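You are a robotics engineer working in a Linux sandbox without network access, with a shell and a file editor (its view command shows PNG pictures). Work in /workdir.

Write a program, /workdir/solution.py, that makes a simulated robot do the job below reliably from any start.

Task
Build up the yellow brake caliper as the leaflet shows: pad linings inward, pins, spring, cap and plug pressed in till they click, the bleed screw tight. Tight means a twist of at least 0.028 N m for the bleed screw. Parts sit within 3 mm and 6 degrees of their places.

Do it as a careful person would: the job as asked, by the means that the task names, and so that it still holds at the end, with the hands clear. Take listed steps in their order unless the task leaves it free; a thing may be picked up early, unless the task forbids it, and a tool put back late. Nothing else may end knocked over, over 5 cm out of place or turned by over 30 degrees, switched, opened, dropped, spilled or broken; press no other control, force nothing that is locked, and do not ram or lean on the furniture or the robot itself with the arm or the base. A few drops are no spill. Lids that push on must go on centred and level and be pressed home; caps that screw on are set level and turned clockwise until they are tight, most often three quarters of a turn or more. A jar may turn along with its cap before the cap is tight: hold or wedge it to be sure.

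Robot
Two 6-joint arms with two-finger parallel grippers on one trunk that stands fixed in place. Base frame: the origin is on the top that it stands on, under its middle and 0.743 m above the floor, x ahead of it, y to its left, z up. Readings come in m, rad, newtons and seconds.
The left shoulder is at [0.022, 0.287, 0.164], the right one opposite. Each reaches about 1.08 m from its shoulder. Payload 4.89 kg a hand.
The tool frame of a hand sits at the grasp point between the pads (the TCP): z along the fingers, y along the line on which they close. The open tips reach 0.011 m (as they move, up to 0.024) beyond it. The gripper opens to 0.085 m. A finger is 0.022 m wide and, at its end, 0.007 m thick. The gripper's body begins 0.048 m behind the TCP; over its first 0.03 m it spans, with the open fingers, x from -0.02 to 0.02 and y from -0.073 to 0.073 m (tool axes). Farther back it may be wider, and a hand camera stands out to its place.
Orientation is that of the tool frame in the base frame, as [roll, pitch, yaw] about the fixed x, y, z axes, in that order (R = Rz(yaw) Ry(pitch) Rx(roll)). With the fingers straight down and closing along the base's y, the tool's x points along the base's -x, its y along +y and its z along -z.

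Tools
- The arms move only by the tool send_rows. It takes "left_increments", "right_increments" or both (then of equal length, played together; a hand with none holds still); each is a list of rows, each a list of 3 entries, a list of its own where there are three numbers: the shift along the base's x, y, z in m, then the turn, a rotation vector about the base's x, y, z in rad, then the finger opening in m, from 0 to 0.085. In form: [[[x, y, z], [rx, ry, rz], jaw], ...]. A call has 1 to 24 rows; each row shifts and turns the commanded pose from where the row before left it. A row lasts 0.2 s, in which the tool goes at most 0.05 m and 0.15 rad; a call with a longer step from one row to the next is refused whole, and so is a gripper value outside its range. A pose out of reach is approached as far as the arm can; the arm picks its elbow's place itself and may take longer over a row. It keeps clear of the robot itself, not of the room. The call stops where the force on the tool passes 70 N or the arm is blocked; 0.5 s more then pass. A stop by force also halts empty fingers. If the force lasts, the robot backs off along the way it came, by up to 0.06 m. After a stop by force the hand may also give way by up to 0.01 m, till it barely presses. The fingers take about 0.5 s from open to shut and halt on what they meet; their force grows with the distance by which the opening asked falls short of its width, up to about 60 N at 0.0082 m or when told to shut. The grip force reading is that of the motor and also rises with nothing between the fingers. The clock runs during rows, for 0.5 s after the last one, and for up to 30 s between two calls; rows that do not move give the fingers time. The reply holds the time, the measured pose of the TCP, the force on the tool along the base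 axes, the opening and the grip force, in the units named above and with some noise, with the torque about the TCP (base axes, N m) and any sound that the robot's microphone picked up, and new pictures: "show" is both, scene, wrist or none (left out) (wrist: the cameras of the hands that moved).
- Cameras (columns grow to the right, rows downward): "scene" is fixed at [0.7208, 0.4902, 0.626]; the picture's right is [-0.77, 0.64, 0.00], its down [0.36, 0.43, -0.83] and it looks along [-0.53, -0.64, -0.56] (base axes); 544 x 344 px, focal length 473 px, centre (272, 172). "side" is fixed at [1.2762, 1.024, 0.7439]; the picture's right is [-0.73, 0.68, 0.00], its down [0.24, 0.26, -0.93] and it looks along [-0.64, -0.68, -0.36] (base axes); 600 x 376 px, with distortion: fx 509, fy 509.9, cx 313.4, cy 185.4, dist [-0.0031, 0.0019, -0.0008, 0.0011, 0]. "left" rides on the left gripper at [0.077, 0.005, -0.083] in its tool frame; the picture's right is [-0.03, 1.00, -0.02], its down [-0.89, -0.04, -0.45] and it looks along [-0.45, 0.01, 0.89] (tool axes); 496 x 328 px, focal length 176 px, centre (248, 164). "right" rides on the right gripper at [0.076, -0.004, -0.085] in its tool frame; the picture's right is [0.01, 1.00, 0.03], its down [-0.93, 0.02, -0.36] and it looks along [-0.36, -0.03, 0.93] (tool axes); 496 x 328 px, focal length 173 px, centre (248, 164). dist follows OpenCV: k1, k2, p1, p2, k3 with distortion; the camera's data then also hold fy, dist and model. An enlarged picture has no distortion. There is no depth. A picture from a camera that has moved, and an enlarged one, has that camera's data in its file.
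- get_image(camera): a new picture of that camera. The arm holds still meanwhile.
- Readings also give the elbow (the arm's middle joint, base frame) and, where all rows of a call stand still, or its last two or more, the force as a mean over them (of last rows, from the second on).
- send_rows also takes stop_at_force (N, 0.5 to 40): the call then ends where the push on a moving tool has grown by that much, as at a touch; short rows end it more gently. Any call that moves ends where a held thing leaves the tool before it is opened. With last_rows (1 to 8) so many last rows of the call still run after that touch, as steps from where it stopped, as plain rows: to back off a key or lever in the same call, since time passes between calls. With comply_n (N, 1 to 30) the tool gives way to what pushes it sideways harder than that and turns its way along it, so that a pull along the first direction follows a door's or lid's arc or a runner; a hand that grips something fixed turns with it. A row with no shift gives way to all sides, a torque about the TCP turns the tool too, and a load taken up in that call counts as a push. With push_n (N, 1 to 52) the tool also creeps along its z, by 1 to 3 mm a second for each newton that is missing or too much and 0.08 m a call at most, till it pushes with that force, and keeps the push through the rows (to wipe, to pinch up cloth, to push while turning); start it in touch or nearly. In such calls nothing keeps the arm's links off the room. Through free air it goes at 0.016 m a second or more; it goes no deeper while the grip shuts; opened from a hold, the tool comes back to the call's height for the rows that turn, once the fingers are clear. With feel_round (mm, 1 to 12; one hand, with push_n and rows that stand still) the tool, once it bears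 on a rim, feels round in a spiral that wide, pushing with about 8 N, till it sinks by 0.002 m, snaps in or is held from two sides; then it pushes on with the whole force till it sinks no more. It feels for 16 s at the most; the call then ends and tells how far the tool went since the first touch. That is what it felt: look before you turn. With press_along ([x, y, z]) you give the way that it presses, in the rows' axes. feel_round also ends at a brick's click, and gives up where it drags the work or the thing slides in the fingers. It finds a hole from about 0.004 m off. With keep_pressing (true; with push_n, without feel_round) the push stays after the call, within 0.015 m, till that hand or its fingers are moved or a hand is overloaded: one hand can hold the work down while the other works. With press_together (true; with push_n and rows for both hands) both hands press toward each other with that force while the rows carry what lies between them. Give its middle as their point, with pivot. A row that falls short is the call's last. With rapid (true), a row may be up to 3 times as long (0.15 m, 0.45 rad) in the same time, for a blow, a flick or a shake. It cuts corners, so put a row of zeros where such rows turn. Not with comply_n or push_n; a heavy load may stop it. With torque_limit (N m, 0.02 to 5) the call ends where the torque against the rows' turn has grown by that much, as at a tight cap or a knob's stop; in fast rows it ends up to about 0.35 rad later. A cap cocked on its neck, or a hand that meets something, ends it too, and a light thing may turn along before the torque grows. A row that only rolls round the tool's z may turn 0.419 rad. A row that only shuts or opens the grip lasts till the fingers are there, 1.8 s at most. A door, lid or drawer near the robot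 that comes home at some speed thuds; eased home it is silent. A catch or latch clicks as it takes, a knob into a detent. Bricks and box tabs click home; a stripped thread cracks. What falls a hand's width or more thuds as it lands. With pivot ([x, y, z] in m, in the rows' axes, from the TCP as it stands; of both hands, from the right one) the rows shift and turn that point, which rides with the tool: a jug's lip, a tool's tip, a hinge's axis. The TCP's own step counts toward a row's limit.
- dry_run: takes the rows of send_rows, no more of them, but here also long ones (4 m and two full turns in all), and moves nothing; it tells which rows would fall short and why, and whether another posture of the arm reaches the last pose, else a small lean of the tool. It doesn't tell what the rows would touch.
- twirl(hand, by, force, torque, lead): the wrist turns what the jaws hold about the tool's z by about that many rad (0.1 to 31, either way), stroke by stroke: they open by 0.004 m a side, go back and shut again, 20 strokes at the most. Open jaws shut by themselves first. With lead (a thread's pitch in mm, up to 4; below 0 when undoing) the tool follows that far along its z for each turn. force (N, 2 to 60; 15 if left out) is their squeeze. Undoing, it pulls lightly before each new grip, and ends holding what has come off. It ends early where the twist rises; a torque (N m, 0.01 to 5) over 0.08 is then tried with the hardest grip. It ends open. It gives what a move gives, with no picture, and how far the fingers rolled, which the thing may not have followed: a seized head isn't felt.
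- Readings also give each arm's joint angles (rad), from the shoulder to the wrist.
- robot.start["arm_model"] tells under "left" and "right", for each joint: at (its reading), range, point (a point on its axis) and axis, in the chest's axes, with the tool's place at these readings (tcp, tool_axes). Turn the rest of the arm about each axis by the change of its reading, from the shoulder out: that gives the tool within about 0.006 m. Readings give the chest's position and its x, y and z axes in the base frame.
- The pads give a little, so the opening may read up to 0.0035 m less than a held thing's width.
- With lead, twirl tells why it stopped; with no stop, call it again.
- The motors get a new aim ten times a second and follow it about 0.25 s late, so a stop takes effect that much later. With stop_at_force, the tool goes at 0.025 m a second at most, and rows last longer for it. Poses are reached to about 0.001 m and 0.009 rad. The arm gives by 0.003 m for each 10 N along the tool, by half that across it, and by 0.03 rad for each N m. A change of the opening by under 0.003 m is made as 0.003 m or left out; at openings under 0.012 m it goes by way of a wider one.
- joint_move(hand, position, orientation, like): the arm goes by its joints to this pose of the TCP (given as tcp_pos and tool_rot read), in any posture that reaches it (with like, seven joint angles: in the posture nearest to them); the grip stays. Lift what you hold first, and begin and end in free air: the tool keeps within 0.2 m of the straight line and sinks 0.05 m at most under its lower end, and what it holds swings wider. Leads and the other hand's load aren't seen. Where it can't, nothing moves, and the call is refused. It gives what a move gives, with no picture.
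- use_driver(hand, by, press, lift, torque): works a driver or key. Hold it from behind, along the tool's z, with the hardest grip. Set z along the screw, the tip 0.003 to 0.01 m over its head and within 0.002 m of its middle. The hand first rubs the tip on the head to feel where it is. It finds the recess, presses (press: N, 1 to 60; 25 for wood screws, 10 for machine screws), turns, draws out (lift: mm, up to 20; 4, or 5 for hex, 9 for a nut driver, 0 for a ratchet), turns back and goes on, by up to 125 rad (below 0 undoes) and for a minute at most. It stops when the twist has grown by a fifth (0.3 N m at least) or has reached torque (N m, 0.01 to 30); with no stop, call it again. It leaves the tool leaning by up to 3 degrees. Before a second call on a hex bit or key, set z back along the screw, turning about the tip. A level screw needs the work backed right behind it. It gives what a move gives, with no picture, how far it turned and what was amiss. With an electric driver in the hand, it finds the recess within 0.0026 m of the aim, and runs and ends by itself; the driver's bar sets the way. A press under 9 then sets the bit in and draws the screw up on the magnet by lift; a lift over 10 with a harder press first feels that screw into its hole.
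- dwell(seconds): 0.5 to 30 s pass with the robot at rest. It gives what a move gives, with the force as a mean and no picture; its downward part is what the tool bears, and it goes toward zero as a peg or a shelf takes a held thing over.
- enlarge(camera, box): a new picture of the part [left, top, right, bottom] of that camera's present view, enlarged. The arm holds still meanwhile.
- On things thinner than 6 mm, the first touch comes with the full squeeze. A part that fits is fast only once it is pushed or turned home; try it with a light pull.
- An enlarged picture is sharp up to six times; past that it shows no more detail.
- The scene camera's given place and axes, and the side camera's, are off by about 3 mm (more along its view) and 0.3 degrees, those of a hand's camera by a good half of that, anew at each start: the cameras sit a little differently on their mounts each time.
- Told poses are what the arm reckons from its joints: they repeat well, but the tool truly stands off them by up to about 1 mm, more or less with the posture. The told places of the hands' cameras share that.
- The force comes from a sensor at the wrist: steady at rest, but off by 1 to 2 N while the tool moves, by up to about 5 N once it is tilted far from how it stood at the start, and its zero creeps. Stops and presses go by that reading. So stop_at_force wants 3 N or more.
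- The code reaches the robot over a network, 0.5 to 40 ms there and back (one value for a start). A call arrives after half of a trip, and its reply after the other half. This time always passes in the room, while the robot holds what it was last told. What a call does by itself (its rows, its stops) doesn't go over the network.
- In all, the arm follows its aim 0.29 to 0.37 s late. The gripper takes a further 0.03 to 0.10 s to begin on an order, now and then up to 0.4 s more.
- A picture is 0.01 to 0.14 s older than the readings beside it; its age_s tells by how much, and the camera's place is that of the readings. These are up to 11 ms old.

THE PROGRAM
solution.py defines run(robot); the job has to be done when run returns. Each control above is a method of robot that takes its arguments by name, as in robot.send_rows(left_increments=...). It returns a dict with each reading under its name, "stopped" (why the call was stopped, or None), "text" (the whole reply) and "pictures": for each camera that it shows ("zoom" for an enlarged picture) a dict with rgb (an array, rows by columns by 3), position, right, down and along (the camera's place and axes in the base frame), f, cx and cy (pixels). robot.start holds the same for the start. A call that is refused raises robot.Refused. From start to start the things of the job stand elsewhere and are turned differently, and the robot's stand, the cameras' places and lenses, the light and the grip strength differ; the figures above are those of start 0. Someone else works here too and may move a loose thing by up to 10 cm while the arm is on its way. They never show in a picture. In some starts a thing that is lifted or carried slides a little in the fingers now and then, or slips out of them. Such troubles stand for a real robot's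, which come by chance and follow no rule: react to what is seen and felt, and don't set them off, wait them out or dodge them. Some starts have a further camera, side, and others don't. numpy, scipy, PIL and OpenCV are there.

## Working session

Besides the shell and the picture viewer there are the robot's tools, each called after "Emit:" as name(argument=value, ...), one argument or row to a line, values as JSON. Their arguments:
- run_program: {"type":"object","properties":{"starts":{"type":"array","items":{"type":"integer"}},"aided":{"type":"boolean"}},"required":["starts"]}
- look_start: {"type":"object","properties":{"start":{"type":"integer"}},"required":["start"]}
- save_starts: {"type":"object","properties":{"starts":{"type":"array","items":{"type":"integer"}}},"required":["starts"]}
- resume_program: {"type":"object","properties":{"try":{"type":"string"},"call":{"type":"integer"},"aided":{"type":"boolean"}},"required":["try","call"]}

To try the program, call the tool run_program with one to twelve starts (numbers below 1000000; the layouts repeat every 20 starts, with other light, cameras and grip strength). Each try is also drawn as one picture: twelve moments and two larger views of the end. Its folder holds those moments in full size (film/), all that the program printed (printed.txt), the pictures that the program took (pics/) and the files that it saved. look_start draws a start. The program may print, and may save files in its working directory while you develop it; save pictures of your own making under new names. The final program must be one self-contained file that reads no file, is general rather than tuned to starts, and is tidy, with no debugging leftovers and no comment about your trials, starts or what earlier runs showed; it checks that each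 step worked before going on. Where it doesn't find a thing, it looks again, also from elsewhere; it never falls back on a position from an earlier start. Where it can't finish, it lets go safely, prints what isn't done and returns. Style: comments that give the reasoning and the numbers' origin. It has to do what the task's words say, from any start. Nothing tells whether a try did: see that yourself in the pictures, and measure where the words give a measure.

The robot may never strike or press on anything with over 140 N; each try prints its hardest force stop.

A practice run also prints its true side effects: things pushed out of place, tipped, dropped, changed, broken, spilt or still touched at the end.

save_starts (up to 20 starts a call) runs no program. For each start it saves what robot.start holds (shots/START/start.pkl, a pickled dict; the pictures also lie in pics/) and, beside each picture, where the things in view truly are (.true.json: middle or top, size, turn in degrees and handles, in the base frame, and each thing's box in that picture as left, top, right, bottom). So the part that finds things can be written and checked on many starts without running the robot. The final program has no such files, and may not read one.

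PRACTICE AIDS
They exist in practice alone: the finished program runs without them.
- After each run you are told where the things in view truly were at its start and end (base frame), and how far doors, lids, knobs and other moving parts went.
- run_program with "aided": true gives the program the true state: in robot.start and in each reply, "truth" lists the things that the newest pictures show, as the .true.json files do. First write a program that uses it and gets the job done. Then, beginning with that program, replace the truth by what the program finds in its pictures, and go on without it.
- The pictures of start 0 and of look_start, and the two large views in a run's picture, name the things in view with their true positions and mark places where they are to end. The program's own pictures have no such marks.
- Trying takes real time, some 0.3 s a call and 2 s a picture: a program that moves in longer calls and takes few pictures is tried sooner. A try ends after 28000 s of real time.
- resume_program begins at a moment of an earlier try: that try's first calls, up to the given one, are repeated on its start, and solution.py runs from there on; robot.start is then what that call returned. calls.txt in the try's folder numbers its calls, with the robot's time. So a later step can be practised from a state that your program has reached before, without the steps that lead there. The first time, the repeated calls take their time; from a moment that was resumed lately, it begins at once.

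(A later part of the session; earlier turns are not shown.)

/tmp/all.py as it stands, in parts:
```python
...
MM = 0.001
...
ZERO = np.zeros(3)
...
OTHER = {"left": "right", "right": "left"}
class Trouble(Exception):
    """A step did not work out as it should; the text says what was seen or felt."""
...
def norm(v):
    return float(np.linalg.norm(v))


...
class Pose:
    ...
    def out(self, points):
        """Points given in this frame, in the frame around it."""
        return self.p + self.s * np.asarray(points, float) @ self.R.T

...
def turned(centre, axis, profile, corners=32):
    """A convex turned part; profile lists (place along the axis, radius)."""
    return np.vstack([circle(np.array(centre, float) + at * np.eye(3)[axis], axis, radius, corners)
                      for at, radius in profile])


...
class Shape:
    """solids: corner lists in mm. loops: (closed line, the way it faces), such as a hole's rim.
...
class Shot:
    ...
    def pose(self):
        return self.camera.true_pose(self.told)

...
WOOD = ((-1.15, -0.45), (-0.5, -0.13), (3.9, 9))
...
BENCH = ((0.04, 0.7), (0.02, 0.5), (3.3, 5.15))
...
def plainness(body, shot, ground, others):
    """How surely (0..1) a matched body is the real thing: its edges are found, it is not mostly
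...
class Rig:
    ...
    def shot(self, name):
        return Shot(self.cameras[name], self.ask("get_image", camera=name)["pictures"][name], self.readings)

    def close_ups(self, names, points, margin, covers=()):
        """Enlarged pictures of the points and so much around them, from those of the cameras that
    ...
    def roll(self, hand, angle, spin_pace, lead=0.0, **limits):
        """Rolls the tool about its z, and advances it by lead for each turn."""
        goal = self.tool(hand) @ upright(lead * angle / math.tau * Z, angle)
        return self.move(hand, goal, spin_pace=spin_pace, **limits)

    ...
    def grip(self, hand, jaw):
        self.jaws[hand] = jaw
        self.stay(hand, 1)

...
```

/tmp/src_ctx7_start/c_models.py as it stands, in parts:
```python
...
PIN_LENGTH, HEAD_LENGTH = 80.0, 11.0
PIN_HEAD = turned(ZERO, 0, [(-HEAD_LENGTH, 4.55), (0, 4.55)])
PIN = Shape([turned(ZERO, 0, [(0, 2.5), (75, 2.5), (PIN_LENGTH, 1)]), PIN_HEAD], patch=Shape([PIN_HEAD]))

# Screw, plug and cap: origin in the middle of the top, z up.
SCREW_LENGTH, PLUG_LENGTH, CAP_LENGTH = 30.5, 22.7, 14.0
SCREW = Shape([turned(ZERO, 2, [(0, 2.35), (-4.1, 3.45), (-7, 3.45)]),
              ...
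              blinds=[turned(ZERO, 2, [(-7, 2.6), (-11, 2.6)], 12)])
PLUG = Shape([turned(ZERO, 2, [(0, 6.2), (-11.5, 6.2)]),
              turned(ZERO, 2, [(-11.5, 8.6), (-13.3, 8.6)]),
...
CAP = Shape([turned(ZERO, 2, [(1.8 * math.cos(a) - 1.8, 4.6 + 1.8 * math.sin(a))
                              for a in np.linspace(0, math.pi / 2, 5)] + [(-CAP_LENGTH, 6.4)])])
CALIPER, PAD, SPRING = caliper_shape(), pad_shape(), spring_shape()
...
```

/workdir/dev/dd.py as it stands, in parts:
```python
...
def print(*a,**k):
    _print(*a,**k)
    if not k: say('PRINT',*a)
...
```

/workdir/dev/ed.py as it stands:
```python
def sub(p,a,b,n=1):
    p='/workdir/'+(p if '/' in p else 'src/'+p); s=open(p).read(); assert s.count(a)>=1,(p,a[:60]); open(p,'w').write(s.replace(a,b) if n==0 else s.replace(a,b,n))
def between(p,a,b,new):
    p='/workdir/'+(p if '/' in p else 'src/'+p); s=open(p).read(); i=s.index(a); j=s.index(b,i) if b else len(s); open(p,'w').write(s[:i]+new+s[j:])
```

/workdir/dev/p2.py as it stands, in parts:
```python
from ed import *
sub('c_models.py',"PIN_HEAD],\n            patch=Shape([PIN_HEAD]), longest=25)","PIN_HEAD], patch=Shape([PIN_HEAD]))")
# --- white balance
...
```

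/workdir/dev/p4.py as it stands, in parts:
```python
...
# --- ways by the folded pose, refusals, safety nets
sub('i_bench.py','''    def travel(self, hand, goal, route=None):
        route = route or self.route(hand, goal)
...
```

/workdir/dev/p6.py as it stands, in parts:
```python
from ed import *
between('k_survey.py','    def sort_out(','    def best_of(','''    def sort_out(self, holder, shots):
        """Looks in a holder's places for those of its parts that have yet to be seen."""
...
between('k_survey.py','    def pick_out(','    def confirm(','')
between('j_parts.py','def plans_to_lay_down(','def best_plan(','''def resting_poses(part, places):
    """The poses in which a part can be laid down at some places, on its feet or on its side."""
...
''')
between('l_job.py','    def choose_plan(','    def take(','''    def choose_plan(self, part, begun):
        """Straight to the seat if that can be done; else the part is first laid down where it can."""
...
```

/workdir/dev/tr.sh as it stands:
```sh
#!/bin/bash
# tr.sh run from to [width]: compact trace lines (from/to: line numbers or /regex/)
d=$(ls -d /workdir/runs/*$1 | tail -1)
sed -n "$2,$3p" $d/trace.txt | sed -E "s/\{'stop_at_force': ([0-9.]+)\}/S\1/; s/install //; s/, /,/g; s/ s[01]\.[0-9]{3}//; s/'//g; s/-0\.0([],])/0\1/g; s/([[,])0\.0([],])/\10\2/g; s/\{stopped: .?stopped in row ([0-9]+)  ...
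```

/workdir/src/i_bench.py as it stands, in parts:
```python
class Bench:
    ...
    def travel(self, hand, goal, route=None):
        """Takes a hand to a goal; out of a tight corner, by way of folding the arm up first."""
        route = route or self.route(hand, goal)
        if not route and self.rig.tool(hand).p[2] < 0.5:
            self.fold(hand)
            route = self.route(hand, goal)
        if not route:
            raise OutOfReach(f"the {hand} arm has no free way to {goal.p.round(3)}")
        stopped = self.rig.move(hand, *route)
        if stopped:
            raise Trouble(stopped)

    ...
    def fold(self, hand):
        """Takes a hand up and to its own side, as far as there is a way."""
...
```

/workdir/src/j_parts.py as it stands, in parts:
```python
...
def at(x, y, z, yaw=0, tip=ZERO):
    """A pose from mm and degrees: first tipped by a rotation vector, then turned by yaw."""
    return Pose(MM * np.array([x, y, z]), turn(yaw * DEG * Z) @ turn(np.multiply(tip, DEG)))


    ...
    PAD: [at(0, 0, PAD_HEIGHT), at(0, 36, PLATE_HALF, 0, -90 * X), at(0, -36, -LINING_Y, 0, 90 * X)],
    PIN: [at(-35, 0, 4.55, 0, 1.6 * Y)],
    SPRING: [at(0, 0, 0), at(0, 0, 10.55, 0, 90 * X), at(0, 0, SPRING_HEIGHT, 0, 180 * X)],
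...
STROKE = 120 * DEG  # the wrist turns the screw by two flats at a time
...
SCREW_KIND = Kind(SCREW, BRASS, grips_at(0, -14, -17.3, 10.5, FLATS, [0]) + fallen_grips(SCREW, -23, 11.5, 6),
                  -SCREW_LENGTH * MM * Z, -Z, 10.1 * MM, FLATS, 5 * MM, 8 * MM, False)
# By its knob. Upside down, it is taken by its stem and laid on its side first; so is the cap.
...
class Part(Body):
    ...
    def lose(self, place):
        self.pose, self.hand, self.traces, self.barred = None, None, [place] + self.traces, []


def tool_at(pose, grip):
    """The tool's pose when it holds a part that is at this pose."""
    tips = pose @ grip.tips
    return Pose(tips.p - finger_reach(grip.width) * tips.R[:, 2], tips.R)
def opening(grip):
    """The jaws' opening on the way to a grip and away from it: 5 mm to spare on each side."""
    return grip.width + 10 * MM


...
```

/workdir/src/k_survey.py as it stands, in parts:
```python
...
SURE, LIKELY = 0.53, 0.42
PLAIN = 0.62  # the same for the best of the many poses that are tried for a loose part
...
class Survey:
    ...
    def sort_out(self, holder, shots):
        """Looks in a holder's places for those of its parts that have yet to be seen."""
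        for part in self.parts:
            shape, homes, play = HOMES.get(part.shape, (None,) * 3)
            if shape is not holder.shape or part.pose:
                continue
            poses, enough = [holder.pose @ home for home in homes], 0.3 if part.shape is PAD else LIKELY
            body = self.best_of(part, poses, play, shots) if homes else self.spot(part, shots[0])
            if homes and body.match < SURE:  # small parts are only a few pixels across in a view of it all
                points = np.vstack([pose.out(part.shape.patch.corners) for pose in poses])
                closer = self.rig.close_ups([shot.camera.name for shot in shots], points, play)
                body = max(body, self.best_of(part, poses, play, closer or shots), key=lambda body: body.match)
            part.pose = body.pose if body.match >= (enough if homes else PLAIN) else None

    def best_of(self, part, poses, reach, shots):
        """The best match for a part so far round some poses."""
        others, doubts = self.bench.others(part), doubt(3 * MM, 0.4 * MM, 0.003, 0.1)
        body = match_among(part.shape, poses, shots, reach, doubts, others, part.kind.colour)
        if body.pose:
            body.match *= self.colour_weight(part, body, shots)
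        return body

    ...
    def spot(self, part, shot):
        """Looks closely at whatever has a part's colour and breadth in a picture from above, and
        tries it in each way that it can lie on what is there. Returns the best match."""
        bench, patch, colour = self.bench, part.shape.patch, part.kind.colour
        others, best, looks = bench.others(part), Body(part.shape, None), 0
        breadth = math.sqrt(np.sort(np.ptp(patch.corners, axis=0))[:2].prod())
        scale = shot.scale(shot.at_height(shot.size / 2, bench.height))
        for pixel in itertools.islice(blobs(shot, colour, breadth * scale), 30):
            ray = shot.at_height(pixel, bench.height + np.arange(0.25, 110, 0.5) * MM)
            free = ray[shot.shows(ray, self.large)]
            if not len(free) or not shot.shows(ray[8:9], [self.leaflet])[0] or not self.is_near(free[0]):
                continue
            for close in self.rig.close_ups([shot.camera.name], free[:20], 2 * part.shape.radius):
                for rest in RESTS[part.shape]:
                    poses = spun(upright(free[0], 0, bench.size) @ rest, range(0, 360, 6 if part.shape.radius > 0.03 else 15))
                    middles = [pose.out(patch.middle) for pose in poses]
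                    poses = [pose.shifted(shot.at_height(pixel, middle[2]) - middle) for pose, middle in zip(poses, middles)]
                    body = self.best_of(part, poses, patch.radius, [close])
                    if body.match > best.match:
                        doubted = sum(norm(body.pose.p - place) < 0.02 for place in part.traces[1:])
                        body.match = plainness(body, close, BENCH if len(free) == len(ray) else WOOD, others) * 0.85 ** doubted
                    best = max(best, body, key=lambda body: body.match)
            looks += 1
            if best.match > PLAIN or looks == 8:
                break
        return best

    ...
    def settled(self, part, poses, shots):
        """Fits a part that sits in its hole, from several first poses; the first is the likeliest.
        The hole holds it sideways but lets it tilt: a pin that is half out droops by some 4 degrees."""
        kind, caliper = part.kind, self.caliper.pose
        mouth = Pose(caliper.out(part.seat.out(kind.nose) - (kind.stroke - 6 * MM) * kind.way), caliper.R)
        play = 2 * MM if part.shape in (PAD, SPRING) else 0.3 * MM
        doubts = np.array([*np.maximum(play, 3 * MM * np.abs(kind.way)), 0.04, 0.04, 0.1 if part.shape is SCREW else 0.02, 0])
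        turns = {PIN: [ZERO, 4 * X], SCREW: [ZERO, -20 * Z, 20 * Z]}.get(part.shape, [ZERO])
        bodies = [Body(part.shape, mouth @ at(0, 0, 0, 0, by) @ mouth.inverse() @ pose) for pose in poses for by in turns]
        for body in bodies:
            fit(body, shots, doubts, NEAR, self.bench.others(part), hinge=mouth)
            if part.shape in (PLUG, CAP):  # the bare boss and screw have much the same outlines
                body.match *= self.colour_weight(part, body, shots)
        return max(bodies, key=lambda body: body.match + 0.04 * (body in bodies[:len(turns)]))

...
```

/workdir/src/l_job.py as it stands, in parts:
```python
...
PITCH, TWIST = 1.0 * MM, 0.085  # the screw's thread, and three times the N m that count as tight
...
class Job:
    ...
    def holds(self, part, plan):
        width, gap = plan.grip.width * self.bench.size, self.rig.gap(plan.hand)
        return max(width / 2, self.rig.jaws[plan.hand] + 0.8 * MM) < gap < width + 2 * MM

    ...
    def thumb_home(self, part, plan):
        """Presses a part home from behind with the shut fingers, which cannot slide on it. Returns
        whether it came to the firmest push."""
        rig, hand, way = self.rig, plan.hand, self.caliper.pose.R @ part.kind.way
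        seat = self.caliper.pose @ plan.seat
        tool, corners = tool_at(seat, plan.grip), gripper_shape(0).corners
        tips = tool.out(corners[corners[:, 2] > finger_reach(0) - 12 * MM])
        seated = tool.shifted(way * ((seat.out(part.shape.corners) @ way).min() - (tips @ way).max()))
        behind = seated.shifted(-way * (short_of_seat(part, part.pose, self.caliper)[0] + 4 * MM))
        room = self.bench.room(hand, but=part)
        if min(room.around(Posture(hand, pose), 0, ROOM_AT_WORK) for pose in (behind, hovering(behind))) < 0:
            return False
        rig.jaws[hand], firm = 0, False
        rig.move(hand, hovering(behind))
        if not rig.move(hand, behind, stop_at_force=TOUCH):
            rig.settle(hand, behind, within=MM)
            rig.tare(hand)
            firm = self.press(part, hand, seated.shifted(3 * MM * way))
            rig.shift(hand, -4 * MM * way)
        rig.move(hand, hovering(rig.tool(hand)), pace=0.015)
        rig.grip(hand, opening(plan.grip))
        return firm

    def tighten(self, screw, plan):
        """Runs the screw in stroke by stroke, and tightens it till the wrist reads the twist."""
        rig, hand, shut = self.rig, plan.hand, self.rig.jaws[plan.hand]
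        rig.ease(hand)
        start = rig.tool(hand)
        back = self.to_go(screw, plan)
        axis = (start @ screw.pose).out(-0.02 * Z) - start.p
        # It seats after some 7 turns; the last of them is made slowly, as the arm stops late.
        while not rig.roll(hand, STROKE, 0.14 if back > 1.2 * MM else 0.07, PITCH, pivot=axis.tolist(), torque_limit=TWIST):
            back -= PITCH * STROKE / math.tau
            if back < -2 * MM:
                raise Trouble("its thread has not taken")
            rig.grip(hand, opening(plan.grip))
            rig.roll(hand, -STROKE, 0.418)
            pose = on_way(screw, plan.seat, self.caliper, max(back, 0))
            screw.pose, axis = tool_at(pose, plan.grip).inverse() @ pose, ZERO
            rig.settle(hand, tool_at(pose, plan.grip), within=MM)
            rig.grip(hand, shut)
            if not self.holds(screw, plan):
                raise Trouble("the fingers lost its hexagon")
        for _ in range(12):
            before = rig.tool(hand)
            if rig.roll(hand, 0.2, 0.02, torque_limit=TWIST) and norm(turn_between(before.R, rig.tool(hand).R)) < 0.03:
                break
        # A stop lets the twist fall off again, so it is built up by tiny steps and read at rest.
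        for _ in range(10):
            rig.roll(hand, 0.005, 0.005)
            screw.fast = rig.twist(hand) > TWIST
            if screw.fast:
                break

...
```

```bash
cd /workdir; dev/tr.sh 040_start83 373 600 150 | grep -v "fit#" | head -48
```

```text
 229.5 MEASURE second pin  [ -1.  -63.5  -7. ] 5.5
 229.5 PLAN second pin left begun  lean 5 cost 1.16 short 0.033 [[1.25,0.38,0.11,-1.82],[1.16,0.37,0.11,-1.89]]
 229.5  way left [ 1.14  0.37  0.16 -1.9 ] [ 1.21  0.37  0.16 -1.86] room [1. 1.] top 0.16 n 2
 234.1 take travel l 2  [66.6,22.4,154.8] F [0,0.4,1.0] gap 14.8 0.0 
 235.2 take settle l 2  [59.6,22.1,131.9] F [0.3,0.4,0.9] gap 14.8 0.1 
 236.9 attempt take l 1 S7.0 [52.6,21.3,107.1] F [-0.6,0.3,2.2] gap 14.8 0.1 
 238.0 take grip l 1  [52.6,21.5,107.0] F [-0.7,1.0,2.5] gap 9.7 66.0 
 239.6 take grip l 1  [52.6,21.5,107.0] F [-0.6,0.3,2.4] gap 14.8 0.0 
 240.7 attempt take l 2  [66.8,23.1,155.5] F [-0.5,0.3,0.7] gap 14.8 0.1 
 240.7 PRINT second pin: the fingers missed it
 240.7  way right [ 1.18  0.27  0.6  -1.5 ] [ 1.08  0.27  0.6  -1.5 ] room [1. 1.] top 0.60 n 2
 242.1 make_way travel r 2  [70.4,-119.0,599.7] F [-0.3,1.3,0.6] gap 14.8 0.2 
 242.1  way left [ 1.21  0.37  0.16 -1.86] [1.26 0.4  0.26 0.48] room [0.67 1.  ] top 0.32 n 33
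 248.2 look_at travel l 24  [136.7,-1.4,315.4] F [0.6,0.3,-0.5] gap 14.8 0.0 
 250.7 look_at travel l 9  [54.5,-5.9,257.7] F [0,0.7,1.3] gap 14.8 0.1 
 250.7 PLAN second pin left begun  lean 5 cost 1.06 short 0.032 [[1.23,0.38,0.11,-1.81],[1.17,0.37,0.11,-1.88]]
 250.7  way left [1.26 0.4  0.26 0.48] [ 1.22  0.38  0.16 -1.83] room [1. 1.] top 0.26 n 25
 259.0 take travel l 24  [63.9,21.3,158.7] F [0.4,0.8,-0.1] gap 14.8 0.1 
 259.9 take travel l 1  [64.1,21.3,158.8] F [0.5,0.8,0] gap 14.8 0.1 
 261.0 take settle l 2  [60.4,20.0,133.3] F [-0.8,-0.7,1.4] gap 14.8 0.1 
 262.7 attempt take l 1 S7.0 [57.3,20.8,109.1] F [1.1,0.1,0.9] gap 14.8 0.0 
 263.6 take settle l 1  [58.3,19.6,108.2] F [-0.2,0.6,0.2] gap 14.8 0.0 
 264.5 take settle l 1  [57.4,20.4,107.9] F [-0.6,0.9,0.5] gap 14.8 0.1 
 265.6 take grip l 1  [57.4,20.4,107.9] F [-0.3,0.8,0.8] gap 5.6 64.0 
 266.4 straighten settle l 1  [59.2,20.6,112.8] F [0.1,0,-0.7] gap 5.6 63.6 
 267.3 straighten settle l 1  [59.4,20.6,111.8] F [-0.2,-0.1,0.9] gap 5.6 63.7 
 268.2 straighten settle l 1  [58.4,21.4,112.4] F [-0.3,-0.1,-0.2] gap 5.6 64.5 
 269.1 straighten settle l 1  [58.8,20.5,112.4] F [0.1,-0.5,0.2] gap 5.6 63.6 
 270.0 straighten settle l 1  [58.6,21.0,112.3] F [-0.5,-0.3,0.2] gap 5.6 63.8 
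 271.1 slide tare l 2  [58.5,21.0,112.3] F [-0.2,0,0.1] gap 5.6 63.4 
 272.8 attempt slide l 5 S13.0 [81.3,22.9,111.7] F [-4.6,-1.0,2.3] gap 5.6 64.3 
 273.7 slide is_threaded l 1  [81.3,24.1,112.0] F [-2.3,-15.0,-1.3] gap 5.6 63.7 
 274.6 slide is_threaded l 1  [81.6,23.3,111.6] F [-3.9,-0.8,0.8] gap 5.6 63.4 
 275.7 let_go grip l 1  [81.7,23.3,111.5] F [-1.2,-0.1,0.4] gap 14.8 0.1 
 277.2 attempt let_go l 4  [92.5,23.9,160.2] F [0.9,0.7,0.4] gap 14.8 0.0 
 277.2 MEASURE second pin  [ -2.5 -69.9  -3.2] 2.4
 277.2 PLAN second pin left begun  lean 2 cost 1.22 short 0.040 [[1.25,0.37,0.11,-1.84],[1.17,0.37,0.11,-1.89]]
 277.2  way left [ 1.15  0.37  0.16 -1.91] [ 1.23  0.37  0.16 -1.86] room [1. 1.] top 0.16 n 2
 281.9 take travel l 2  [60.4,22.7,159.4] F [-0.3,0.3,1.3] gap 14.8 0.1 
 283.0 take settle l 2  [55.7,22.4,135.1] F [-0.6,0.3,1.0] gap 14.8 0.0 
 284.7 attempt take l 1 S7.0 [51.4,21.0,109.9] F [-0.5,-0.1,0.7] gap 14.8 0.1 
 285.6 take settle l 1  [51.6,22.2,109.6] F [-0.7,0.3,1.2] gap 14.8 0.0 
 286.6 take grip l 1  [51.7,21.5,110.2] F [-0.6,-1.0,1.5] gap 9.2 65.7 
 287.9 take grip l 1  [51.7,22.3,110.1] F [-0.1,-0.4,0.9] gap 14.8 0.0 
 289.0 attempt take l 2  [60.3,22.7,159.1] F [-0.3,0.5,0.6] gap 14.8 0.1 
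 289.0 PRINT second pin: the fingers missed it
 289.0  way right [ 1.08  0.27  0.6  -1.5 ] [ 0.88  0.27  0.6  -1.5 ] room [1. 1.] top 0.60 n 3
 290.7 make_way travel r 3  [129.8,-126.5,600.5] F [0,0.7,0.4] gap 14.8 0.1 
```

```bash
cd /workdir; for t in 229.5 277.2; do grep "^ $t .*settled PIN" runs/040_start83/trace.txt | awk '{m=$(NF-4); if (m>="m0.5") printf "%s %s %s %s | ", $2,$5,$(NF-4),$(NF-3)}'; echo; done; grep "MEASURE.*pin\|PLAN.*pin" runs/040_start83/trace.txt runs/040_start86/trace.txt runs/036_start73/trace.txt runs/036_start79/trace.txt runs/036_start93/trace.txt | sed -E 's/runs.(0..)_start(..).trace.txt:/\2/; s/\[\[.*//' | awk '/PLAN/{printf "%s %s short %s -> ", $1,$4,$NF; next} {$1=$2=$3=$4=$5=""; print}'
```

```text
fit#216 [40.0, m0.63 n162 | fit#218 [39.4, m0.74 n160 | fit#220 [32.0, m0.66 n121 | fit#242 [45.2, m0.53 n192 | fit#244 [39.6, m0.75 n160 | fit#246 [32.0, m0.65 n123 | fit#248 [30.1, m0.78 n96 | fit#250 [24.7, m0.65 n97 | 
fit#291 [62.2, m0.64 n291 | fit#292 [62.1, m0.64 n300 | fit#293 [57.9, m0.55 n254 | fit#294 [57.8, m0.63 n274 | fit#295 [53.4, m0.62 n243 | fit#296 [52.8, m0.64 n238 | fit#308 [71.7, m0.51 n374 | fit#309 [62.3, m0.62 n283 | fit#310 [62.2, m0.59 n289 | fit#311 [62.1, m0.62 n279 | fit#312 [60.6, m0.64 n290 | fit#313 [55.2, m0.55 n241 | fit#314 [52.9, m0.51 n235 | fit#315 [49.0, m0.54 n208 | fit#316 [49.1, m0.51 n210 | fit#317 [44.3, m0.50 n182 | fit#318 [44.4, m0.54 n182 | fit#319 [37.9, m0.50 n147 | fit#320 [39.6, m0.57 n156 | fit#321 [31.6, m0.53 n115 | fit#322 [31.6, m0.63 n114 | fit#323 [28.8, m0.58 n96 | fit#324 [29.0, m0.67 n94 | fit#325 [23.6, m0.75 n95 | fit#326 [23.4, m0.78 n95 | fit#328 [18.1, m0.58 n132 | 
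83 first short 0.049 ->      [ 0.3 -48.8 -5.5] 5.6
83 first short 0.000 ->      fast [-0. -0.6 0. ] 0.7
83 second short 0.054 ->      [ -1. -63.5 -7. ] 5.5
83 second short 0.033 -> 83 second short 0.032 ->      [ -2.5 -69.9 -3.2] 2.4
83 second short 0.040 -> 83 second short 0.000 ->      fast [ 0.1 -0.4 0.1] 0.4
86 first short 0.054 ->      [ 0.2 -53.3 -6.3] 5.5
86 first short 0.032 ->      [ 0.1 -32.8 -0.9] 1.2
86 first short 0.009 ->      [ 0.1 -10. -0.4] 1.0
86 first short 0.000 ->      fast [ 0.1 -0.2 0.1] 0.9
86 second short 0.049 ->      [ -0. -47.1 -0.1] 0.7
86 second short 0.000 ->      fast [-0.4 -0.2 -0.6] 0.7
73 first short 0.014 ->      [ -0.2 -16.1 -0.1] 1.1
73 first short 0.000 ->      fast [-0.1 -0.9 0.4] 0.6
73 second short 0.049 ->      [ -0.1 -48.8 -5. ] 5.1
73 second short 0.014 ->      [ 0.3 -15.3 -0.5] 0.7
73 second short 0.000 ->      fast [-0.1 0.1 0.1] 0.3
79 first short 0.047 ->      [ -0.3 -46.6 -2.1] 1.9
79 first short 0.000 ->      fast [-0.2 -0.8 -0.6] 0.4
79 second short 0.049 ->      [ -0.5 -49.1 -4.9] 4.5
79 second short 0.017 ->      [ -0.4 -24.2 -1.5] 1.4
79 second short 0.000 ->      fast [-0. -0.7 -0.3] 1.6
93 first short 0.014 ->      [ -0.6 -14.7 0.2] 0.6
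93 first short 0.000 ->      fast [-0.1 -1.2 0.5] 0.4
93 second short 0.049 ->      [ 0.9 -48.7 -5.1] 5.8
93 second short 0.014 ->      [ -0.3 -13.5 -0.7] 1.3
93 second short 0.000 ->      fast [-0.4 -0.5 -0.4] 1.6
```

```bash
cd /workdir; cat runs/040_start*/trace.txt runs/036_start*/trace.txt | awk '/PLAN/{p=$3" "$4} /carry_in slide|attempt slide|carry_in lift/{for(i=1;i<=NF;i++) if($i=="gap") g[p]=g[p]" "int($(i+1)+0.5)} END{for(k in g){n=split(g[k],a," "); delete c; for(i=1;i<=n;i++) c[a[i]]++; s=""; for(v in c) s=s" "v":"c[v]; print k,s}}'; grep -n "PRINT\|PLAN spring\| way\|DRY" runs/040_start91/trace.txt | awk '/PLAN spring/{f=1} f' | head -24 | cut -c1-200
```

```text
spring right  17:4 18:4
dust cap  8:2 9:4 10:3 11:1 12:2 13:21
front pad  5:38
inlet plug  12:14 13:16
first pin  5:1 6:5 9:30 10:5
back pad  0:1 5:34
spring left  16:1 17:13 18:9 20:1 21:1
bleed screw  10:15 11:20
second pin  5:6 6:28 9:32 10:2
345: 193.9 PLAN spring left   lean 0 cost 0.22 short 0.000 [[1.16, 0.77, 0.04, 0.61], [0.74, 0.71, 0.13, 0.63]]
347: 197.0  way left [ 1.23  0.8   0.19 -1.12] [ 0.79  0.8   0.19 -1.56] room [1. 1.] top 0.19 n 12
349: 200.1  way left [ 0.79  0.8   0.19 -1.57] [ 0.8   0.62  0.19 -1.56] room [1. 1.] top 0.19 n 7
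351: 202.2  way left [ 0.8   0.62  0.19 -1.56] [0.68 0.61 0.19 1.47] room [1. 1.] top 0.19 n 24
354: 207.8  way left [0.68 0.61 0.19 1.47] [1.15 0.78 0.08 0.59] room [1. 1.] top 0.18 n 16
366: 222.7 PRINT spring: the fingers missed it
367: 222.7  way left [1.15 0.79 0.08 0.59] [1.15 0.8  0.19 0.37] room [1. 1.] top 0.19 n 6
381: 224.8 PLAN spring left   lean 0 cost 1.15 short 0.003 [[1.23, 0.69, 0.03, -2.46], [0.74, 0.71, 0.13, 0.62]]
382: 224.8  way right [ 0.48  0.27  0.6  -1.5 ] [ 1.08  0.27  0.6  -1.5 ] room [1. 1.] top 0.60 n 7
384: 228.9  way left [1.15 0.8  0.19 0.37] [ 1.25  0.67  0.08 -2.44] room [0.23 1.  ] top 0.24 n 34
393: 242.7  way left [ 1.23  0.69  0.07 -2.47] [0.74 0.71 0.17 0.63] None
394: 242.7  way left [ 1.23  0.69  0.07 -2.47] [ 0.3   0.27  0.6  -1.5 ] None
395: 242.7  way left [ 1.23  0.69  0.07 -2.47] [ 0.7   0.27  0.6  -1.5 ] None
396: 242.7  way left [ 1.23  0.69  0.07 -2.47] [ 1.23  0.27  0.6  -1.5 ] room [0.21 1.  ] top 0.60 n 23
398: 250.7  way left [ 1.23  0.27  0.6  -1.5 ] [0.74 0.71 0.17 0.63] None
399: 250.7  DRY row 8, 9, 10, 11, 12, 13, 14, 15, 16, 17, 18, 19 (row 8: the arm would meet the other arm; short by 0.013 m and 0.017 rad; another posture of the arm reaches the last pose)
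400: 250.7  way left [ 1.23  0.27  0.6  -1.5 ] [ 1.23  0.69  0.07 -2.46] None
405: 278.8 PRINT spring: the left arm has no free way to [ 0.498 -0.159  0.17 ]
406: 278.8  way left [ 1.23  0.27  0.09 -1.5 ] [ 1.35  0.3   0.19 -1.01] room [1. 1.] top 0.19 n 5
420: 280.9 PLAN spring left   lean 0 cost 0.00 short 0.000 [[1.22, 0.27, 0.03, 1.62], [0.75, 0.71, 0.13, 0.63]]
421: 280.9  way left [ 1.35  0.3   0.19 -1.01] [1.22 0.27 0.08 1.62] room [1. 1.] top 0.24 n 28
430: 295.6  way left [1.22 0.27 0.07 1.61] [0.75 0.7  0.17 0.63] room [1. 1.] top 0.39 n 41
461: 320.8  way left [0.75 0.7  0.18 0.63] [ 0.32  0.54  0.09 -0.87] room [1. 1.] top 0.17 n 10
476: 333.1  way left [ 0.32  0.54  0.08 -0.96] [0.72 0.64 0.17 1.13] room [1. 1.] top 0.17 n 14
```

```bash
cd /workdir/dev && cat > p7.py <<'EOF'
from ed import *
between('c_models.py','PIN_HEAD = turned','# Screw, plug','''PIN_HEAD = turned(ZERO, 0, [(-HEAD_LENGTH, 4.7), (0, 4.7)])
PIN = Shape([turned(ZERO, 0, [(0, 2.65), (75, 2.65), (PIN_LENGTH, 1)]), PIN_HEAD], patch=Shape([PIN_HEAD]))

''')
between('c_models.py','SCREW_LENGTH, PLUG_LENGTH','PLUG = Shape','''SCREW_LENGTH, PLUG_LENGTH, CAP_LENGTH = 30.4, 22.7, 14.0
SCREW = Shape([turned(ZERO, 2, [(0, 2.35), (-4.1, 3.5), (-7, 3.5)]),
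               turned(ZERO, 2, [(-11.3, 6.3), (-19.7, 6.3)], 6),
               turned(ZERO, 2, [(-19.5, 4.8), (-SCREW_LENGTH, 4.8)])],
              blinds=[turned(ZERO, 2, [(-7, 2.6), (-11, 2.6)], 12)])
''')
sub('j_parts.py','FLATS, 5 * MM, 8 * MM, False)','FLATS, 5 * MM, 7.5 * MM, False)')
sub('j_parts.py','PIN: [at(-35, 0, 4.55,','PIN: [at(-35, 0, 4.7,')
sub('j_parts.py','''[place] + self.traces, []
''','''[place] + self.traces, []

    def trust(self, body):
        """How much a match counts: less where the part has turned out not to be."""
        return 0.85 ** sum(norm(body.pose.p - place) < 0.02 for place in self.traces[1:] if body.pose)
''')
between('k_survey.py','            poses, enough = [holder.pose','    def best_of(','''            if homes:
                poses, enough = [holder.pose @ home for home in homes], 0.3 if part.shape is PAD else LIKELY
                points = np.vstack([pose.out(part.shape.patch.corners) for pose in poses])
                closer = self.rig.close_ups([shot.camera.name for shot in shots], points, play)
                body = self.best_of(part, poses, play, closer or shots)
                body.match *= part.trust(body)
            else:
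                body, enough = self.spot(part, shots[0]), PLAIN
            part.pose = body.pose if body.match >= enough else None

''')
between('k_survey.py','                        doubted = sum(','                    best = max(best, body','''                        ground = BENCH if len(free) == len(ray) else WOOD
                        body.match = plainness(body, close, ground, others) * part.trust(body)
''')
sub('k_survey.py','''        return max(bodies, key=lambda body: body.match + 0.04 * (body in bodies[:len(turns)]))''',
'''        # A pose that is mostly hidden matches too easily, so the number of edge points counts as well.
        return max(bodies, key=lambda body: (
            body.match + 0.15 * math.log1p(body.points) + 0.04 * (body in bodies[:len(turns)])))''')
sub('l_job.py','''        return max(width / 2, self.rig.jaws[plan.hand] + 0.8 * MM) < gap < width + 2 * MM''',
'''        least = self.rig.jaws[plan.hand] + 0.8 * MM if part.shape is CAP else width - 2.5 * MM
        return least < gap < width + 2 * MM''')
between('l_job.py','        # It seats after some 7 turns','            rig.grip(hand, opening(plan.grip))\n            rig.roll','''        # It seats after 6 to 8 turns; the last of them is made slowly, as the arm stops late.
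        for _ in range(round(11 * math.tau / STROKE)):
            pace = 0.14 if back > 1.2 * MM else 0.07
            if rig.roll(hand, STROKE, pace, PITCH, pivot=axis.tolist(), torque_limit=TWIST):
                break
            back -= PITCH * STROKE / math.tau
''')
sub('l_job.py','''                raise Trouble("the fingers lost its hexagon")
''','''                raise Trouble("the fingers lost its hexagon")
        else:
            raise Trouble("its thread has not taken")
''')
between('i_bench.py','        """Takes a hand to a goal; out of','        if not route:\n            raise OutOfReach','''        """Takes a hand to a goal. If there is no way, it folds this arm up first, then the other."""
        route = route or self.route(hand, goal)
        for folding in (hand, OTHER[hand]):
            if not route:
                self.fold(folding)
                route = self.route(hand, goal)
''')
EOF
python p7.py; cd ..; for d in runs/040_start* runs/036_start*; do python - $d <<'EOF'
import sys,re
L=open(sys.argv[1]+'/trace.txt').read().split('\n')
print(sys.argv[1][-2:],sum('tighten roll' in l and ' 6  [' in l for l in L),end=' | ')
EOF
done; grep -h "MEASURE bleed" runs/040_start*/trace.txt
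```

```text
81 19 | 82 20 | 83 18 | 84 17 | 85 18 | 86 15 | 87 1 | 88 18 | 89 17 | 91 16 | 92 0 | 94 17 | 70 17 | 73 15 | 75 17 | 76 21 | 77 18 | 78 14 | 79 19 | 80 20 | 90 17 | 93 15 |  441.3 MEASURE bleed screw fast [-0.  0.  0.] 0.2
 421.6 MEASURE bleed screw fast [ 0.  -0.1  0.1] 0.8
 624.1 MEASURE bleed screw fast [-0.1 -0.1  0.1] 0.3
 468.8 MEASURE bleed screw fast [ 0.   0.1 -0.1] 0.9
 471.8 MEASURE bleed screw fast [-0.  0.  0.] 0.3
 514.6 MEASURE bleed screw fast [-0. -0.  0.] 0.5
 455.7 MEASURE bleed screw fast [ 0.   0.1 -0. ] 0.6
 461.0 MEASURE bleed screw fast [-0.1 -0.   0. ] 0.8
 494.1 MEASURE bleed screw fast [0.1 0.1 0.3] 0.7
 396.1 MEASURE bleed screw fast [-0.2  0.   0.1] 0.6
```

```bash
cd /workdir && sed -i 's/range(round(11 \* math.tau/range(round(10 * math.tau/' src/l_job.py && ./mk.sh debug.py
```

```text
2246 solution.py
```

Emit:
run_program(
  starts=[87,92,95,96,97,98,99,100,101,102,103,104],
)

```text
start 87: the program ran to its end; ended at 556 s after 492 calls; force stops 0; side effects: none; picture: runs/041_start87/film.png
truly, at the start (base frame, m): caliper pad middle [0.51, -0.217, 0.042], turned 116.0 degrees; caliper pad middle [0.449, -0.247, 0.042], turned 116.0 degrees; pad pin middle [0.307, 0.134, 0.024], turned 126.0 degrees; pad pin middle [0.279, 0.173, 0.024], turned 126.0 degrees; pad spring middle [0.312, -0.215, 0.005], turned 114.0 degrees; bleed screw middle [0.21, 0.183, 0.016], turned -77.0 degrees; dust cap middle [0.265, 0.249, 0.019], turned -33.0 degrees; inlet plug middle [0.181, 0.222, 0.013], turned -127.0 degrees; pad rack middle [0.48, -0.232, 0.006], turned 116.0 degrees; leaflet middle [0.176, -0.267, 0.121], turned 125.0 degrees; small parts block middle [0.259, 0.189, 0.008], turned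 126.0 degrees
truly, at the end (base frame, m): caliper pad middle [0.328, -0.041, 0.061], turned 130.0 degrees; caliper pad middle [0.357, -0.017, 0.061], turned -49.0 degrees; pad pin middle [0.362, -0.042, 0.089], turned 131.0 degrees; pad pin middle [0.332, -0.007, 0.089], turned 131.0 degrees; pad spring middle [0.343, -0.029, 0.099], turned 130.0 degrees; bleed screw middle [0.273, -0.016, 0.1], turned -94.0 degrees; dust cap middle [0.273, -0.016, 0.112], turned -62.0 degrees; inlet plug middle [0.344, -0.099, 0.097], turned -154.0 degrees
real 542 s, cpu 52, 110 pictures, 224 MB

start 92: the program ran to its end; ended at 436 s after 364 calls; force stops 0; side effects: none; picture: runs/041_start92/film.png
truly, at the start (base frame, m): caliper pad middle [0.526, -0.31, 0.046], turned 82.0 degrees; caliper pad middle [0.459, -0.301, 0.046], turned 82.0 degrees; pad pin middle [0.496, 0.098, 0.029], turned 117.0 degrees; pad pin middle [0.474, 0.14, 0.029], turned 117.0 degrees; pad spring middle [0.332, -0.318, 0.01], turned 81.0 degrees; bleed screw middle [0.409, 0.16, 0.021], turned 135.0 degrees; dust cap middle [0.47, 0.167, 0.023], turned -22.0 degrees; inlet plug middle [0.386, 0.203, 0.018], turned 63.0 degrees; pad rack middle [0.493, -0.306, 0.011], turned 82.0 degrees; small parts block middle [0.458, 0.159, 0.013], turned 117.0 degrees; leaflet middle [0.182, -0.029, 0.127], turned 103.0 degrees
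truly, at the end (base frame, m): caliper pad middle [0.454, -0.091, 0.065], turned 96.0 degrees; caliper pad middle [0.493, -0.087, 0.065], turned -84.0 degrees; pad pin middle [0.482, -0.111, 0.093], turned 96.0 degrees; pad pin middle [0.477, -0.065, 0.093], turned 97.0 degrees; pad spring middle [0.473, -0.089, 0.103], turned 96.0 degrees; bleed screw middle [0.424, -0.04, 0.104], turned -134.0 degrees; dust cap middle [0.424, -0.04, 0.116], turned -47.0 degrees; inlet plug middle [0.435, -0.147, 0.101], turned 41.0 degrees
spring: it is no longer where it was seen
real 436 s, cpu 53, 103 pictures, 227 MB

start 95: the program ran to its end; ended at 500 s after 413 calls; force stops 0; side effects: none; picture: runs/041_start95/film.png
truly, at the start (base frame, m): caliper pad middle [0.393, -0.305, 0.05], turned 78.0 degrees; caliper pad middle [0.327, -0.29, 0.05], turned 78.0 degrees; pad pin middle [0.404, 0.104, 0.032], turned 60.0 degrees; pad pin middle [0.428, 0.146, 0.032], turned 60.0 degrees; pad spring middle [0.227, -0.276, 0.013], turned 74.0 degrees; bleed screw middle [0.41, 0.213, 0.024], turned 74.0 degrees; dust cap middle [0.462, 0.183, 0.027], turned -84.0 degrees; inlet plug middle [0.434, 0.255, 0.021], turned -110.0 degrees; small parts block middle [0.436, 0.17, 0.016], turned 60.0 degrees; pad rack middle [0.36, -0.298, 0.014], turned 78.0 degrees; leaflet middle [0.208, 0.006, 0.127], turned 89.0 degrees
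truly, at the end (base frame, m): caliper pad middle [0.43, -0.115, 0.069], turned -90.0 degrees; caliper pad middle [0.392, -0.114, 0.069], turned 89.0 degrees; pad pin middle [0.417, -0.138, 0.097], turned 89.0 degrees; pad pin middle [0.417, -0.091, 0.097], turned 89.0 degrees; pad spring middle [0.41, -0.114, 0.107], turned 89.0 degrees; bleed screw middle [0.366, -0.059, 0.108], turned -117.0 degrees; dust cap middle [0.366, -0.059, 0.12], turned -109.0 degrees; inlet plug middle [0.365, -0.168, 0.105], turned -170.0 degrees
real 506 s, cpu 55, 100 pictures, 226 MB

start 96: the program ran to its end; ended at 1159 s after 1106 calls; force stops 0; side effects: none; picture: runs/041_start96/film.png
truly, at the start (base frame, m): caliper pad middle [0.461, -0.414, 0.044], turned 76.0 degrees; caliper pad middle [0.394, -0.397, 0.044], turned 76.0 degrees; pad pin middle [0.508, 0.031, 0.026], turned 62.0 degrees; pad pin middle [0.531, 0.074, 0.026], turned 62.0 degrees; pad spring middle [0.293, -0.36, 0.007], turned 102.0 degrees; bleed screw middle [0.51, 0.142, 0.018], turned -51.0 degrees; dust cap middle [0.555, 0.09, 0.021], turned 157.0 degrees; inlet plug middle [0.534, 0.185, 0.015], turned 0.0 degrees; small parts block middle [0.537, 0.099, 0.01], turned 62.0 degrees; pad rack middle [0.428, -0.406, 0.008], turned 76.0 degrees; leaflet middle [0.217, -0.005, 0.129], turned 75.0 degrees
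truly, at the end (base frame, m): caliper pad middle [0.47, -0.151, 0.064], turned 83.0 degrees; caliper pad middle [0.508, -0.156, 0.064], turned -97.0 degrees; pad pin middle [0.498, -0.13, 0.092], turned 83.0 degrees; pad pin middle [0.492, -0.177, 0.092], turned 83.0 degrees; pad spring middle [0.489, -0.153, 0.102], turned 83.0 degrees; bleed screw middle [0.451, -0.093, 0.103], turned -86.0 degrees; dust cap middle [0.45, -0.093, 0.117], turned 130.0 degrees; inlet plug middle [0.437, -0.202, 0.1], turned -38.0 degrees
back pad: the right arm has no free way to [ 0.312 -0.255  0.6  ]
back pad: the right arm has no free way to [ 0.312 -0.255  0.6  ]
back pad: the right arm has no free way to [ 0.312 -0.255  0.6  ]
back pad: the right arm has no free way to [ 0.312 -0.255  0.6  ]
back pad: the right arm has no free way to [ 0.312 -0.255  0.6  ]
back pad: the right arm has no free way to [ 0.312 -0.255  0.6  ]
back pad: neither hand has room to take it
Stopped: the dust cap is not in after 12 attempts. Not fitted: dust cap
real 1104 s, cpu 126, 199 pictures, 233 MB

start 97: the program ran to its end; ended at 481 s after 402 calls; force stops 0; side effects: none; picture: runs/041_start97/film.png
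truly, at the start (base frame, m): caliper pad middle [0.534, -0.303, 0.047], turned 113.0 degrees; caliper pad middle [0.473, -0.328, 0.047], turned 113.0 degrees; pad pin middle [0.524, 0.083, 0.029], turned 121.0 degrees; pad pin middle [0.5, 0.123, 0.029], turned 121.0 degrees; pad spring middle [0.271, -0.294, 0.011], turned 126.0 degrees; bleed screw middle [0.435, 0.139, 0.022], turned 71.0 degrees; dust cap middle [0.495, 0.155, 0.024], turned -11.0 degrees; inlet plug middle [0.411, 0.179, 0.019], turned -136.0 degrees; small parts block middle [0.483, 0.14, 0.014], turned 121.0 degrees; pad rack middle [0.503, -0.316, 0.012], turned 113.0 degrees; leaflet middle [0.225, 0.054, 0.123], turned 86.0 degrees
truly, at the end (base frame, m): caliper pad middle [0.453, -0.094, 0.065], turned 95.0 degrees; caliper pad middle [0.49, -0.091, 0.065], turned -85.0 degrees; pad pin middle [0.479, -0.115, 0.092], turned 95.0 degrees; pad pin middle [0.475, -0.07, 0.092], turned 95.0 degrees; pad spring middle [0.471, -0.093, 0.102], turned 95.0 degrees; bleed screw middle [0.424, -0.044, 0.103], turned 130.0 degrees; dust cap middle [0.424, -0.044, 0.115], turned -17.0 degrees; inlet plug middle [0.433, -0.149, 0.1], turned -163.0 degrees
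real 482 s, cpu 55, 105 pictures, 226 MB

start 98: the program ran to its end; ended at 503 s after 456 calls; force stops 0; side effects: none; picture: runs/041_start98/film.png
truly, at the start (base frame, m): caliper pad middle [0.525, -0.375, 0.04], turned -81.0 degrees; caliper pad middle [0.46, -0.386, 0.04], turned -81.0 degrees; pad pin middle [0.546, 0.103, 0.023], turned 75.0 degrees; pad pin middle [0.558, 0.148, 0.023], turned 75.0 degrees; pad spring middle [0.332, -0.355, 0.005], turned 94.0 degrees; bleed screw middle [0.524, 0.206, 0.015], turned -67.0 degrees; dust cap middle [0.595, 0.198, 0.018], turned -100.0 degrees; inlet plug middle [0.536, 0.251, 0.013], turned -65.0 degrees; small parts block middle [0.559, 0.172, 0.008], turned 75.0 degrees; pad rack middle [0.493, -0.38, 0.006], turned 99.0 degrees; leaflet middle [0.299, -0.012, 0.12], turned 80.0 degrees
truly, at the end (base frame, m): caliper pad middle [0.517, -0.149, 0.059], turned -94.0 degrees; caliper pad middle [0.481, -0.146, 0.059], turned 86.0 degrees; pad pin middle [0.504, -0.17, 0.086], turned 86.0 degrees; pad pin middle [0.506, -0.125, 0.086], turned 86.0 degrees; pad spring middle [0.498, -0.148, 0.095], turned 86.0 degrees; bleed screw middle [0.459, -0.092, 0.096], turned 34.0 degrees; dust cap middle [0.459, -0.092, 0.108], turned -135.0 degrees; inlet plug middle [0.452, -0.197, 0.094], turned -113.0 degrees
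real 508 s, cpu 55, 122 pictures, 226 MB

start 99: the program ran to its end; ended at 600 s after 476 calls; force stops 0; side effects: none; picture: runs/041_start99/film.png
truly, at the start (base frame, m): caliper pad middle [0.123, 0.279, 0.046], turned 81.0 degrees; caliper pad middle [0.189, 0.269, 0.046], turned 81.0 degrees; pad pin middle [0.115, -0.146, 0.028], turned -126.0 degrees; pad pin middle [0.088, -0.185, 0.028], turned -126.0 degrees; pad spring middle [0.263, 0.106, 0.01], turned -94.0 degrees; inlet plug middle [0.072, -0.29, 0.018], turned 130.0 degrees; leaflet middle [0.423, -0.178, 0.131], turned -110.0 degrees; brake cleaner can middle [0.643, 0.477, 0.111], turned -88.0 degrees
truly, at the end (base frame, m): caliper pad middle [0.159, 0.029, 0.065], turned -96.0 degrees; caliper pad middle [0.122, 0.032, 0.065], turned 84.0 degrees; pad pin middle [0.137, 0.053, 0.092], turned -96.0 degrees; pad pin middle [0.132, 0.008, 0.092], turned -96.0 degrees; pad spring middle [0.14, 0.03, 0.101], turned -96.0 degrees; bleed screw middle [0.178, -0.027, 0.102], turned 88.0 degrees; dust cap middle [0.178, -0.027, 0.114], turned 85.0 degrees; inlet plug middle [0.189, 0.078, 0.1], turned 158.0 degrees
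real 580 s, cpu 56, 98 pictures, 225 MB

start 100: the program ran to its end; ended at 546 s after 455 calls; force stops 0; side effects: none; picture: runs/041_start100/film.png
truly, at the start (base frame, m): caliper pad middle [0.265, -0.225, 0.045], turned -86.0 degrees; caliper pad middle [0.201, -0.229, 0.045], turned -86.0 degrees; pad pin middle [0.221, 0.107, 0.028], turned 101.0 degrees; pad pin middle [0.212, 0.152, 0.028], turned 101.0 degrees; pad spring middle [0.107, -0.207, 0.01], turned 99.0 degrees; bleed screw middle [0.157, 0.189, 0.02], turned -94.0 degrees; dust cap middle [0.242, 0.215, 0.023], turned 118.0 degrees; inlet plug middle [0.149, 0.234, 0.018], turned -12.0 degrees
truly, at the end (base frame, m): caliper pad middle [0.146, -0.049, 0.063], turned 92.0 degrees; caliper pad middle [0.182, -0.047, 0.063], turned -87.0 degrees; pad pin middle [0.171, -0.07, 0.09], turned 92.0 degrees; pad pin middle [0.169, -0.026, 0.09], turned 92.0 degrees; pad spring middle [0.164, -0.048, 0.099], turned 92.0 degrees; bleed screw middle [0.12, 0.002, 0.1], turned -98.0 degrees; dust cap middle [0.12, 0.002, 0.112], turned 122.0 degrees; inlet plug middle [0.124, -0.102, 0.097], turned -16.0 degrees
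real 561 s, cpu 65, 122 pictures, 228 MB

start 101: the program ran to its end; ended at 513 s after 442 calls; force stops 0; side effects: none; picture: runs/041_start101/film.png
truly, at the start (base frame, m): caliper pad middle [0.505, -0.252, 0.044], turned 100.0 degrees; caliper pad middle [0.437, -0.264, 0.044], turned 100.0 degrees; pad pin middle [0.455, 0.154, 0.026], turned 91.0 degrees; pad pin middle [0.455, 0.203, 0.026], turned 91.0 degrees; pad spring middle [0.358, -0.312, 0.007], turned 87.0 degrees; bleed screw middle [0.404, 0.251, 0.018], turned 59.0 degrees; dust cap middle [0.471, 0.238, 0.021], turned 76.0 degrees; inlet plug middle [0.403, 0.3, 0.015], turned -172.0 degrees; pad rack middle [0.471, -0.258, 0.008], turned 100.0 degrees; small parts block middle [0.448, 0.227, 0.01], turned 91.0 degrees
truly, at the end (base frame, m): caliper pad middle [0.483, -0.054, 0.064], turned 97.0 degrees; caliper pad middle [0.52, -0.05, 0.064], turned -83.0 degrees; pad pin middle [0.505, -0.028, 0.092], turned 97.0 degrees; pad pin middle [0.51, -0.075, 0.092], turned 97.0 degrees; pad spring middle [0.502, -0.052, 0.102], turned 97.0 degrees; bleed screw middle [0.45, -0.003, 0.103], turned 14.0 degrees; dust cap middle [0.45, -0.003, 0.115], turned 53.0 degrees; inlet plug middle [0.463, -0.112, 0.1], turned 164.0 degrees
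real 531 s, cpu 53, 103 pictures, 227 MB

start 102: the program ran to its end; ended at 490 s after 404 calls; force stops 0; side effects: none; picture: runs/041_start102/film.png
truly, at the start (base frame, m): caliper pad middle [0.452, -0.355, 0.044], turned 127.0 degrees; caliper pad middle [0.399, -0.395, 0.044], turned 127.0 degrees; pad pin middle [0.564, 0.041, 0.026], turned 125.0 degrees; pad pin middle [0.537, 0.08, 0.026], turned 125.0 degrees; pad spring middle [0.376, -0.259, 0.008], turned 113.0 degrees; bleed screw middle [0.47, 0.092, 0.019], turned 55.0 degrees; dust cap middle [0.506, 0.131, 0.021], turned 46.0 degrees; inlet plug middle [0.443, 0.131, 0.016], turned 153.0 degrees; small parts block middle [0.519, 0.097, 0.011], turned 125.0 degrees; pad rack middle [0.426, -0.375, 0.009], turned 127.0 degrees; leaflet middle [0.175, -0.053, 0.12], turned 88.0 degrees
truly, at the end (base frame, m): caliper pad middle [0.45, -0.152, 0.063], turned 91.0 degrees; caliper pad middle [0.486, -0.153, 0.063], turned -89.0 degrees; pad pin middle [0.475, -0.175, 0.09], turned 91.0 degrees; pad pin middle [0.474, -0.129, 0.09], turned 91.0 degrees; pad spring middle [0.468, -0.152, 0.1], turned 91.0 degrees; bleed screw middle [0.423, -0.1, 0.101], turned -137.0 degrees; dust cap middle [0.423, -0.1, 0.113], turned 28.0 degrees; inlet plug middle [0.425, -0.207, 0.098], turned 76.0 degrees
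real 493 s, cpu 48, 100 pictures, 222 MB

start 103: the program ran to its end; ended at 575 s after 483 calls; force stops 0; side effects: none; picture: runs/041_start103/film.png
truly, at the start (base frame, m): caliper pad middle [0.066, 0.225, 0.047], turned -52.0 degrees; caliper pad middle [0.12, 0.266, 0.047], turned -52.0 degrees; pad pin middle [0.129, -0.152, 0.029], turned -78.0 degrees; pad pin middle [0.139, -0.2, 0.029], turned -78.0 degrees; pad spring middle [0.265, 0.158, 0.01], turned -86.0 degrees; bleed screw middle [0.198, -0.237, 0.021], turned -24.0 degrees; dust cap middle [0.107, -0.25, 0.024], turned -46.0 degrees; inlet plug middle [0.208, -0.285, 0.018], turned -5.0 degrees; leaflet middle [0.494, 0.128, 0.13], turned -103.0 degrees; pad rack middle [0.093, 0.245, 0.012], turned -52.0 degrees
truly, at the end (base frame, m): caliper pad middle [0.151, 0.052, 0.066], turned -84.0 degrees; caliper pad middle [0.113, 0.049, 0.066], turned 94.0 degrees; pad pin middle [0.129, 0.027, 0.094], turned -85.0 degrees; pad pin middle [0.124, 0.073, 0.094], turned -85.0 degrees; pad spring middle [0.132, 0.051, 0.104], turned -85.0 degrees; bleed screw middle [0.182, 0.0, 0.105], turned -66.0 degrees; dust cap middle [0.182, 0.0, 0.118], turned -23.0 degrees; inlet plug middle [0.172, 0.109, 0.102], turned 20.0 degrees
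real 567 s, cpu 60, 107 pictures, 232 MB

start 104: the program ran to its end; ended at 63 s after 100 calls; force stops 0; side effects: none; picture: runs/041_start104/film.png
truly, at the start (base frame, m): caliper pad middle [0.182, -0.267, 0.045], turned -98.0 degrees; caliper pad middle [0.116, -0.258, 0.045], turned -98.0 degrees; pad pin middle [0.095, 0.166, 0.028], turned 97.0 degrees; pad pin middle [0.089, 0.213, 0.028], turned 97.0 degrees; pad spring middle [0.03, -0.254, 0.009], turned 91.0 degrees; bleed screw middle [0.035, 0.254, 0.02], turned -29.0 degrees; dust cap middle [0.128, 0.26, 0.022], turned 99.0 degrees; inlet plug middle [0.029, 0.301, 0.017], turned -125.0 degrees; pad rack middle [0.149, -0.263, 0.01], turned 82.0 degrees
truly, at the end (base frame, m): caliper pad middle [0.182, -0.267, 0.045], turned -98.0 degrees; caliper pad middle [0.116, -0.258, 0.045], turned -98.0 degrees; pad pin middle [0.095, 0.166, 0.028], turned 97.0 degrees; pad pin middle [0.089, 0.213, 0.028], turned 97.0 degrees; pad spring middle [0.03, -0.254, 0.009], turned 91.0 degrees; bleed screw middle [0.035, 0.254, 0.02], turned -29.0 degrees; dust cap middle [0.128, 0.26, 0.022], turned 99.0 degrees; inlet plug middle [0.029, 0.301, 0.017], turned -125.0 degrees
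Stopped: the caliper, the leaflet, the block and the rack were not all found. Not fitted: back pad, front pad, first pin, second pin, spring, bleed screw, inlet plug, dust cap
real 129 s, cpu 27, 88 pictures, 218 MB
```

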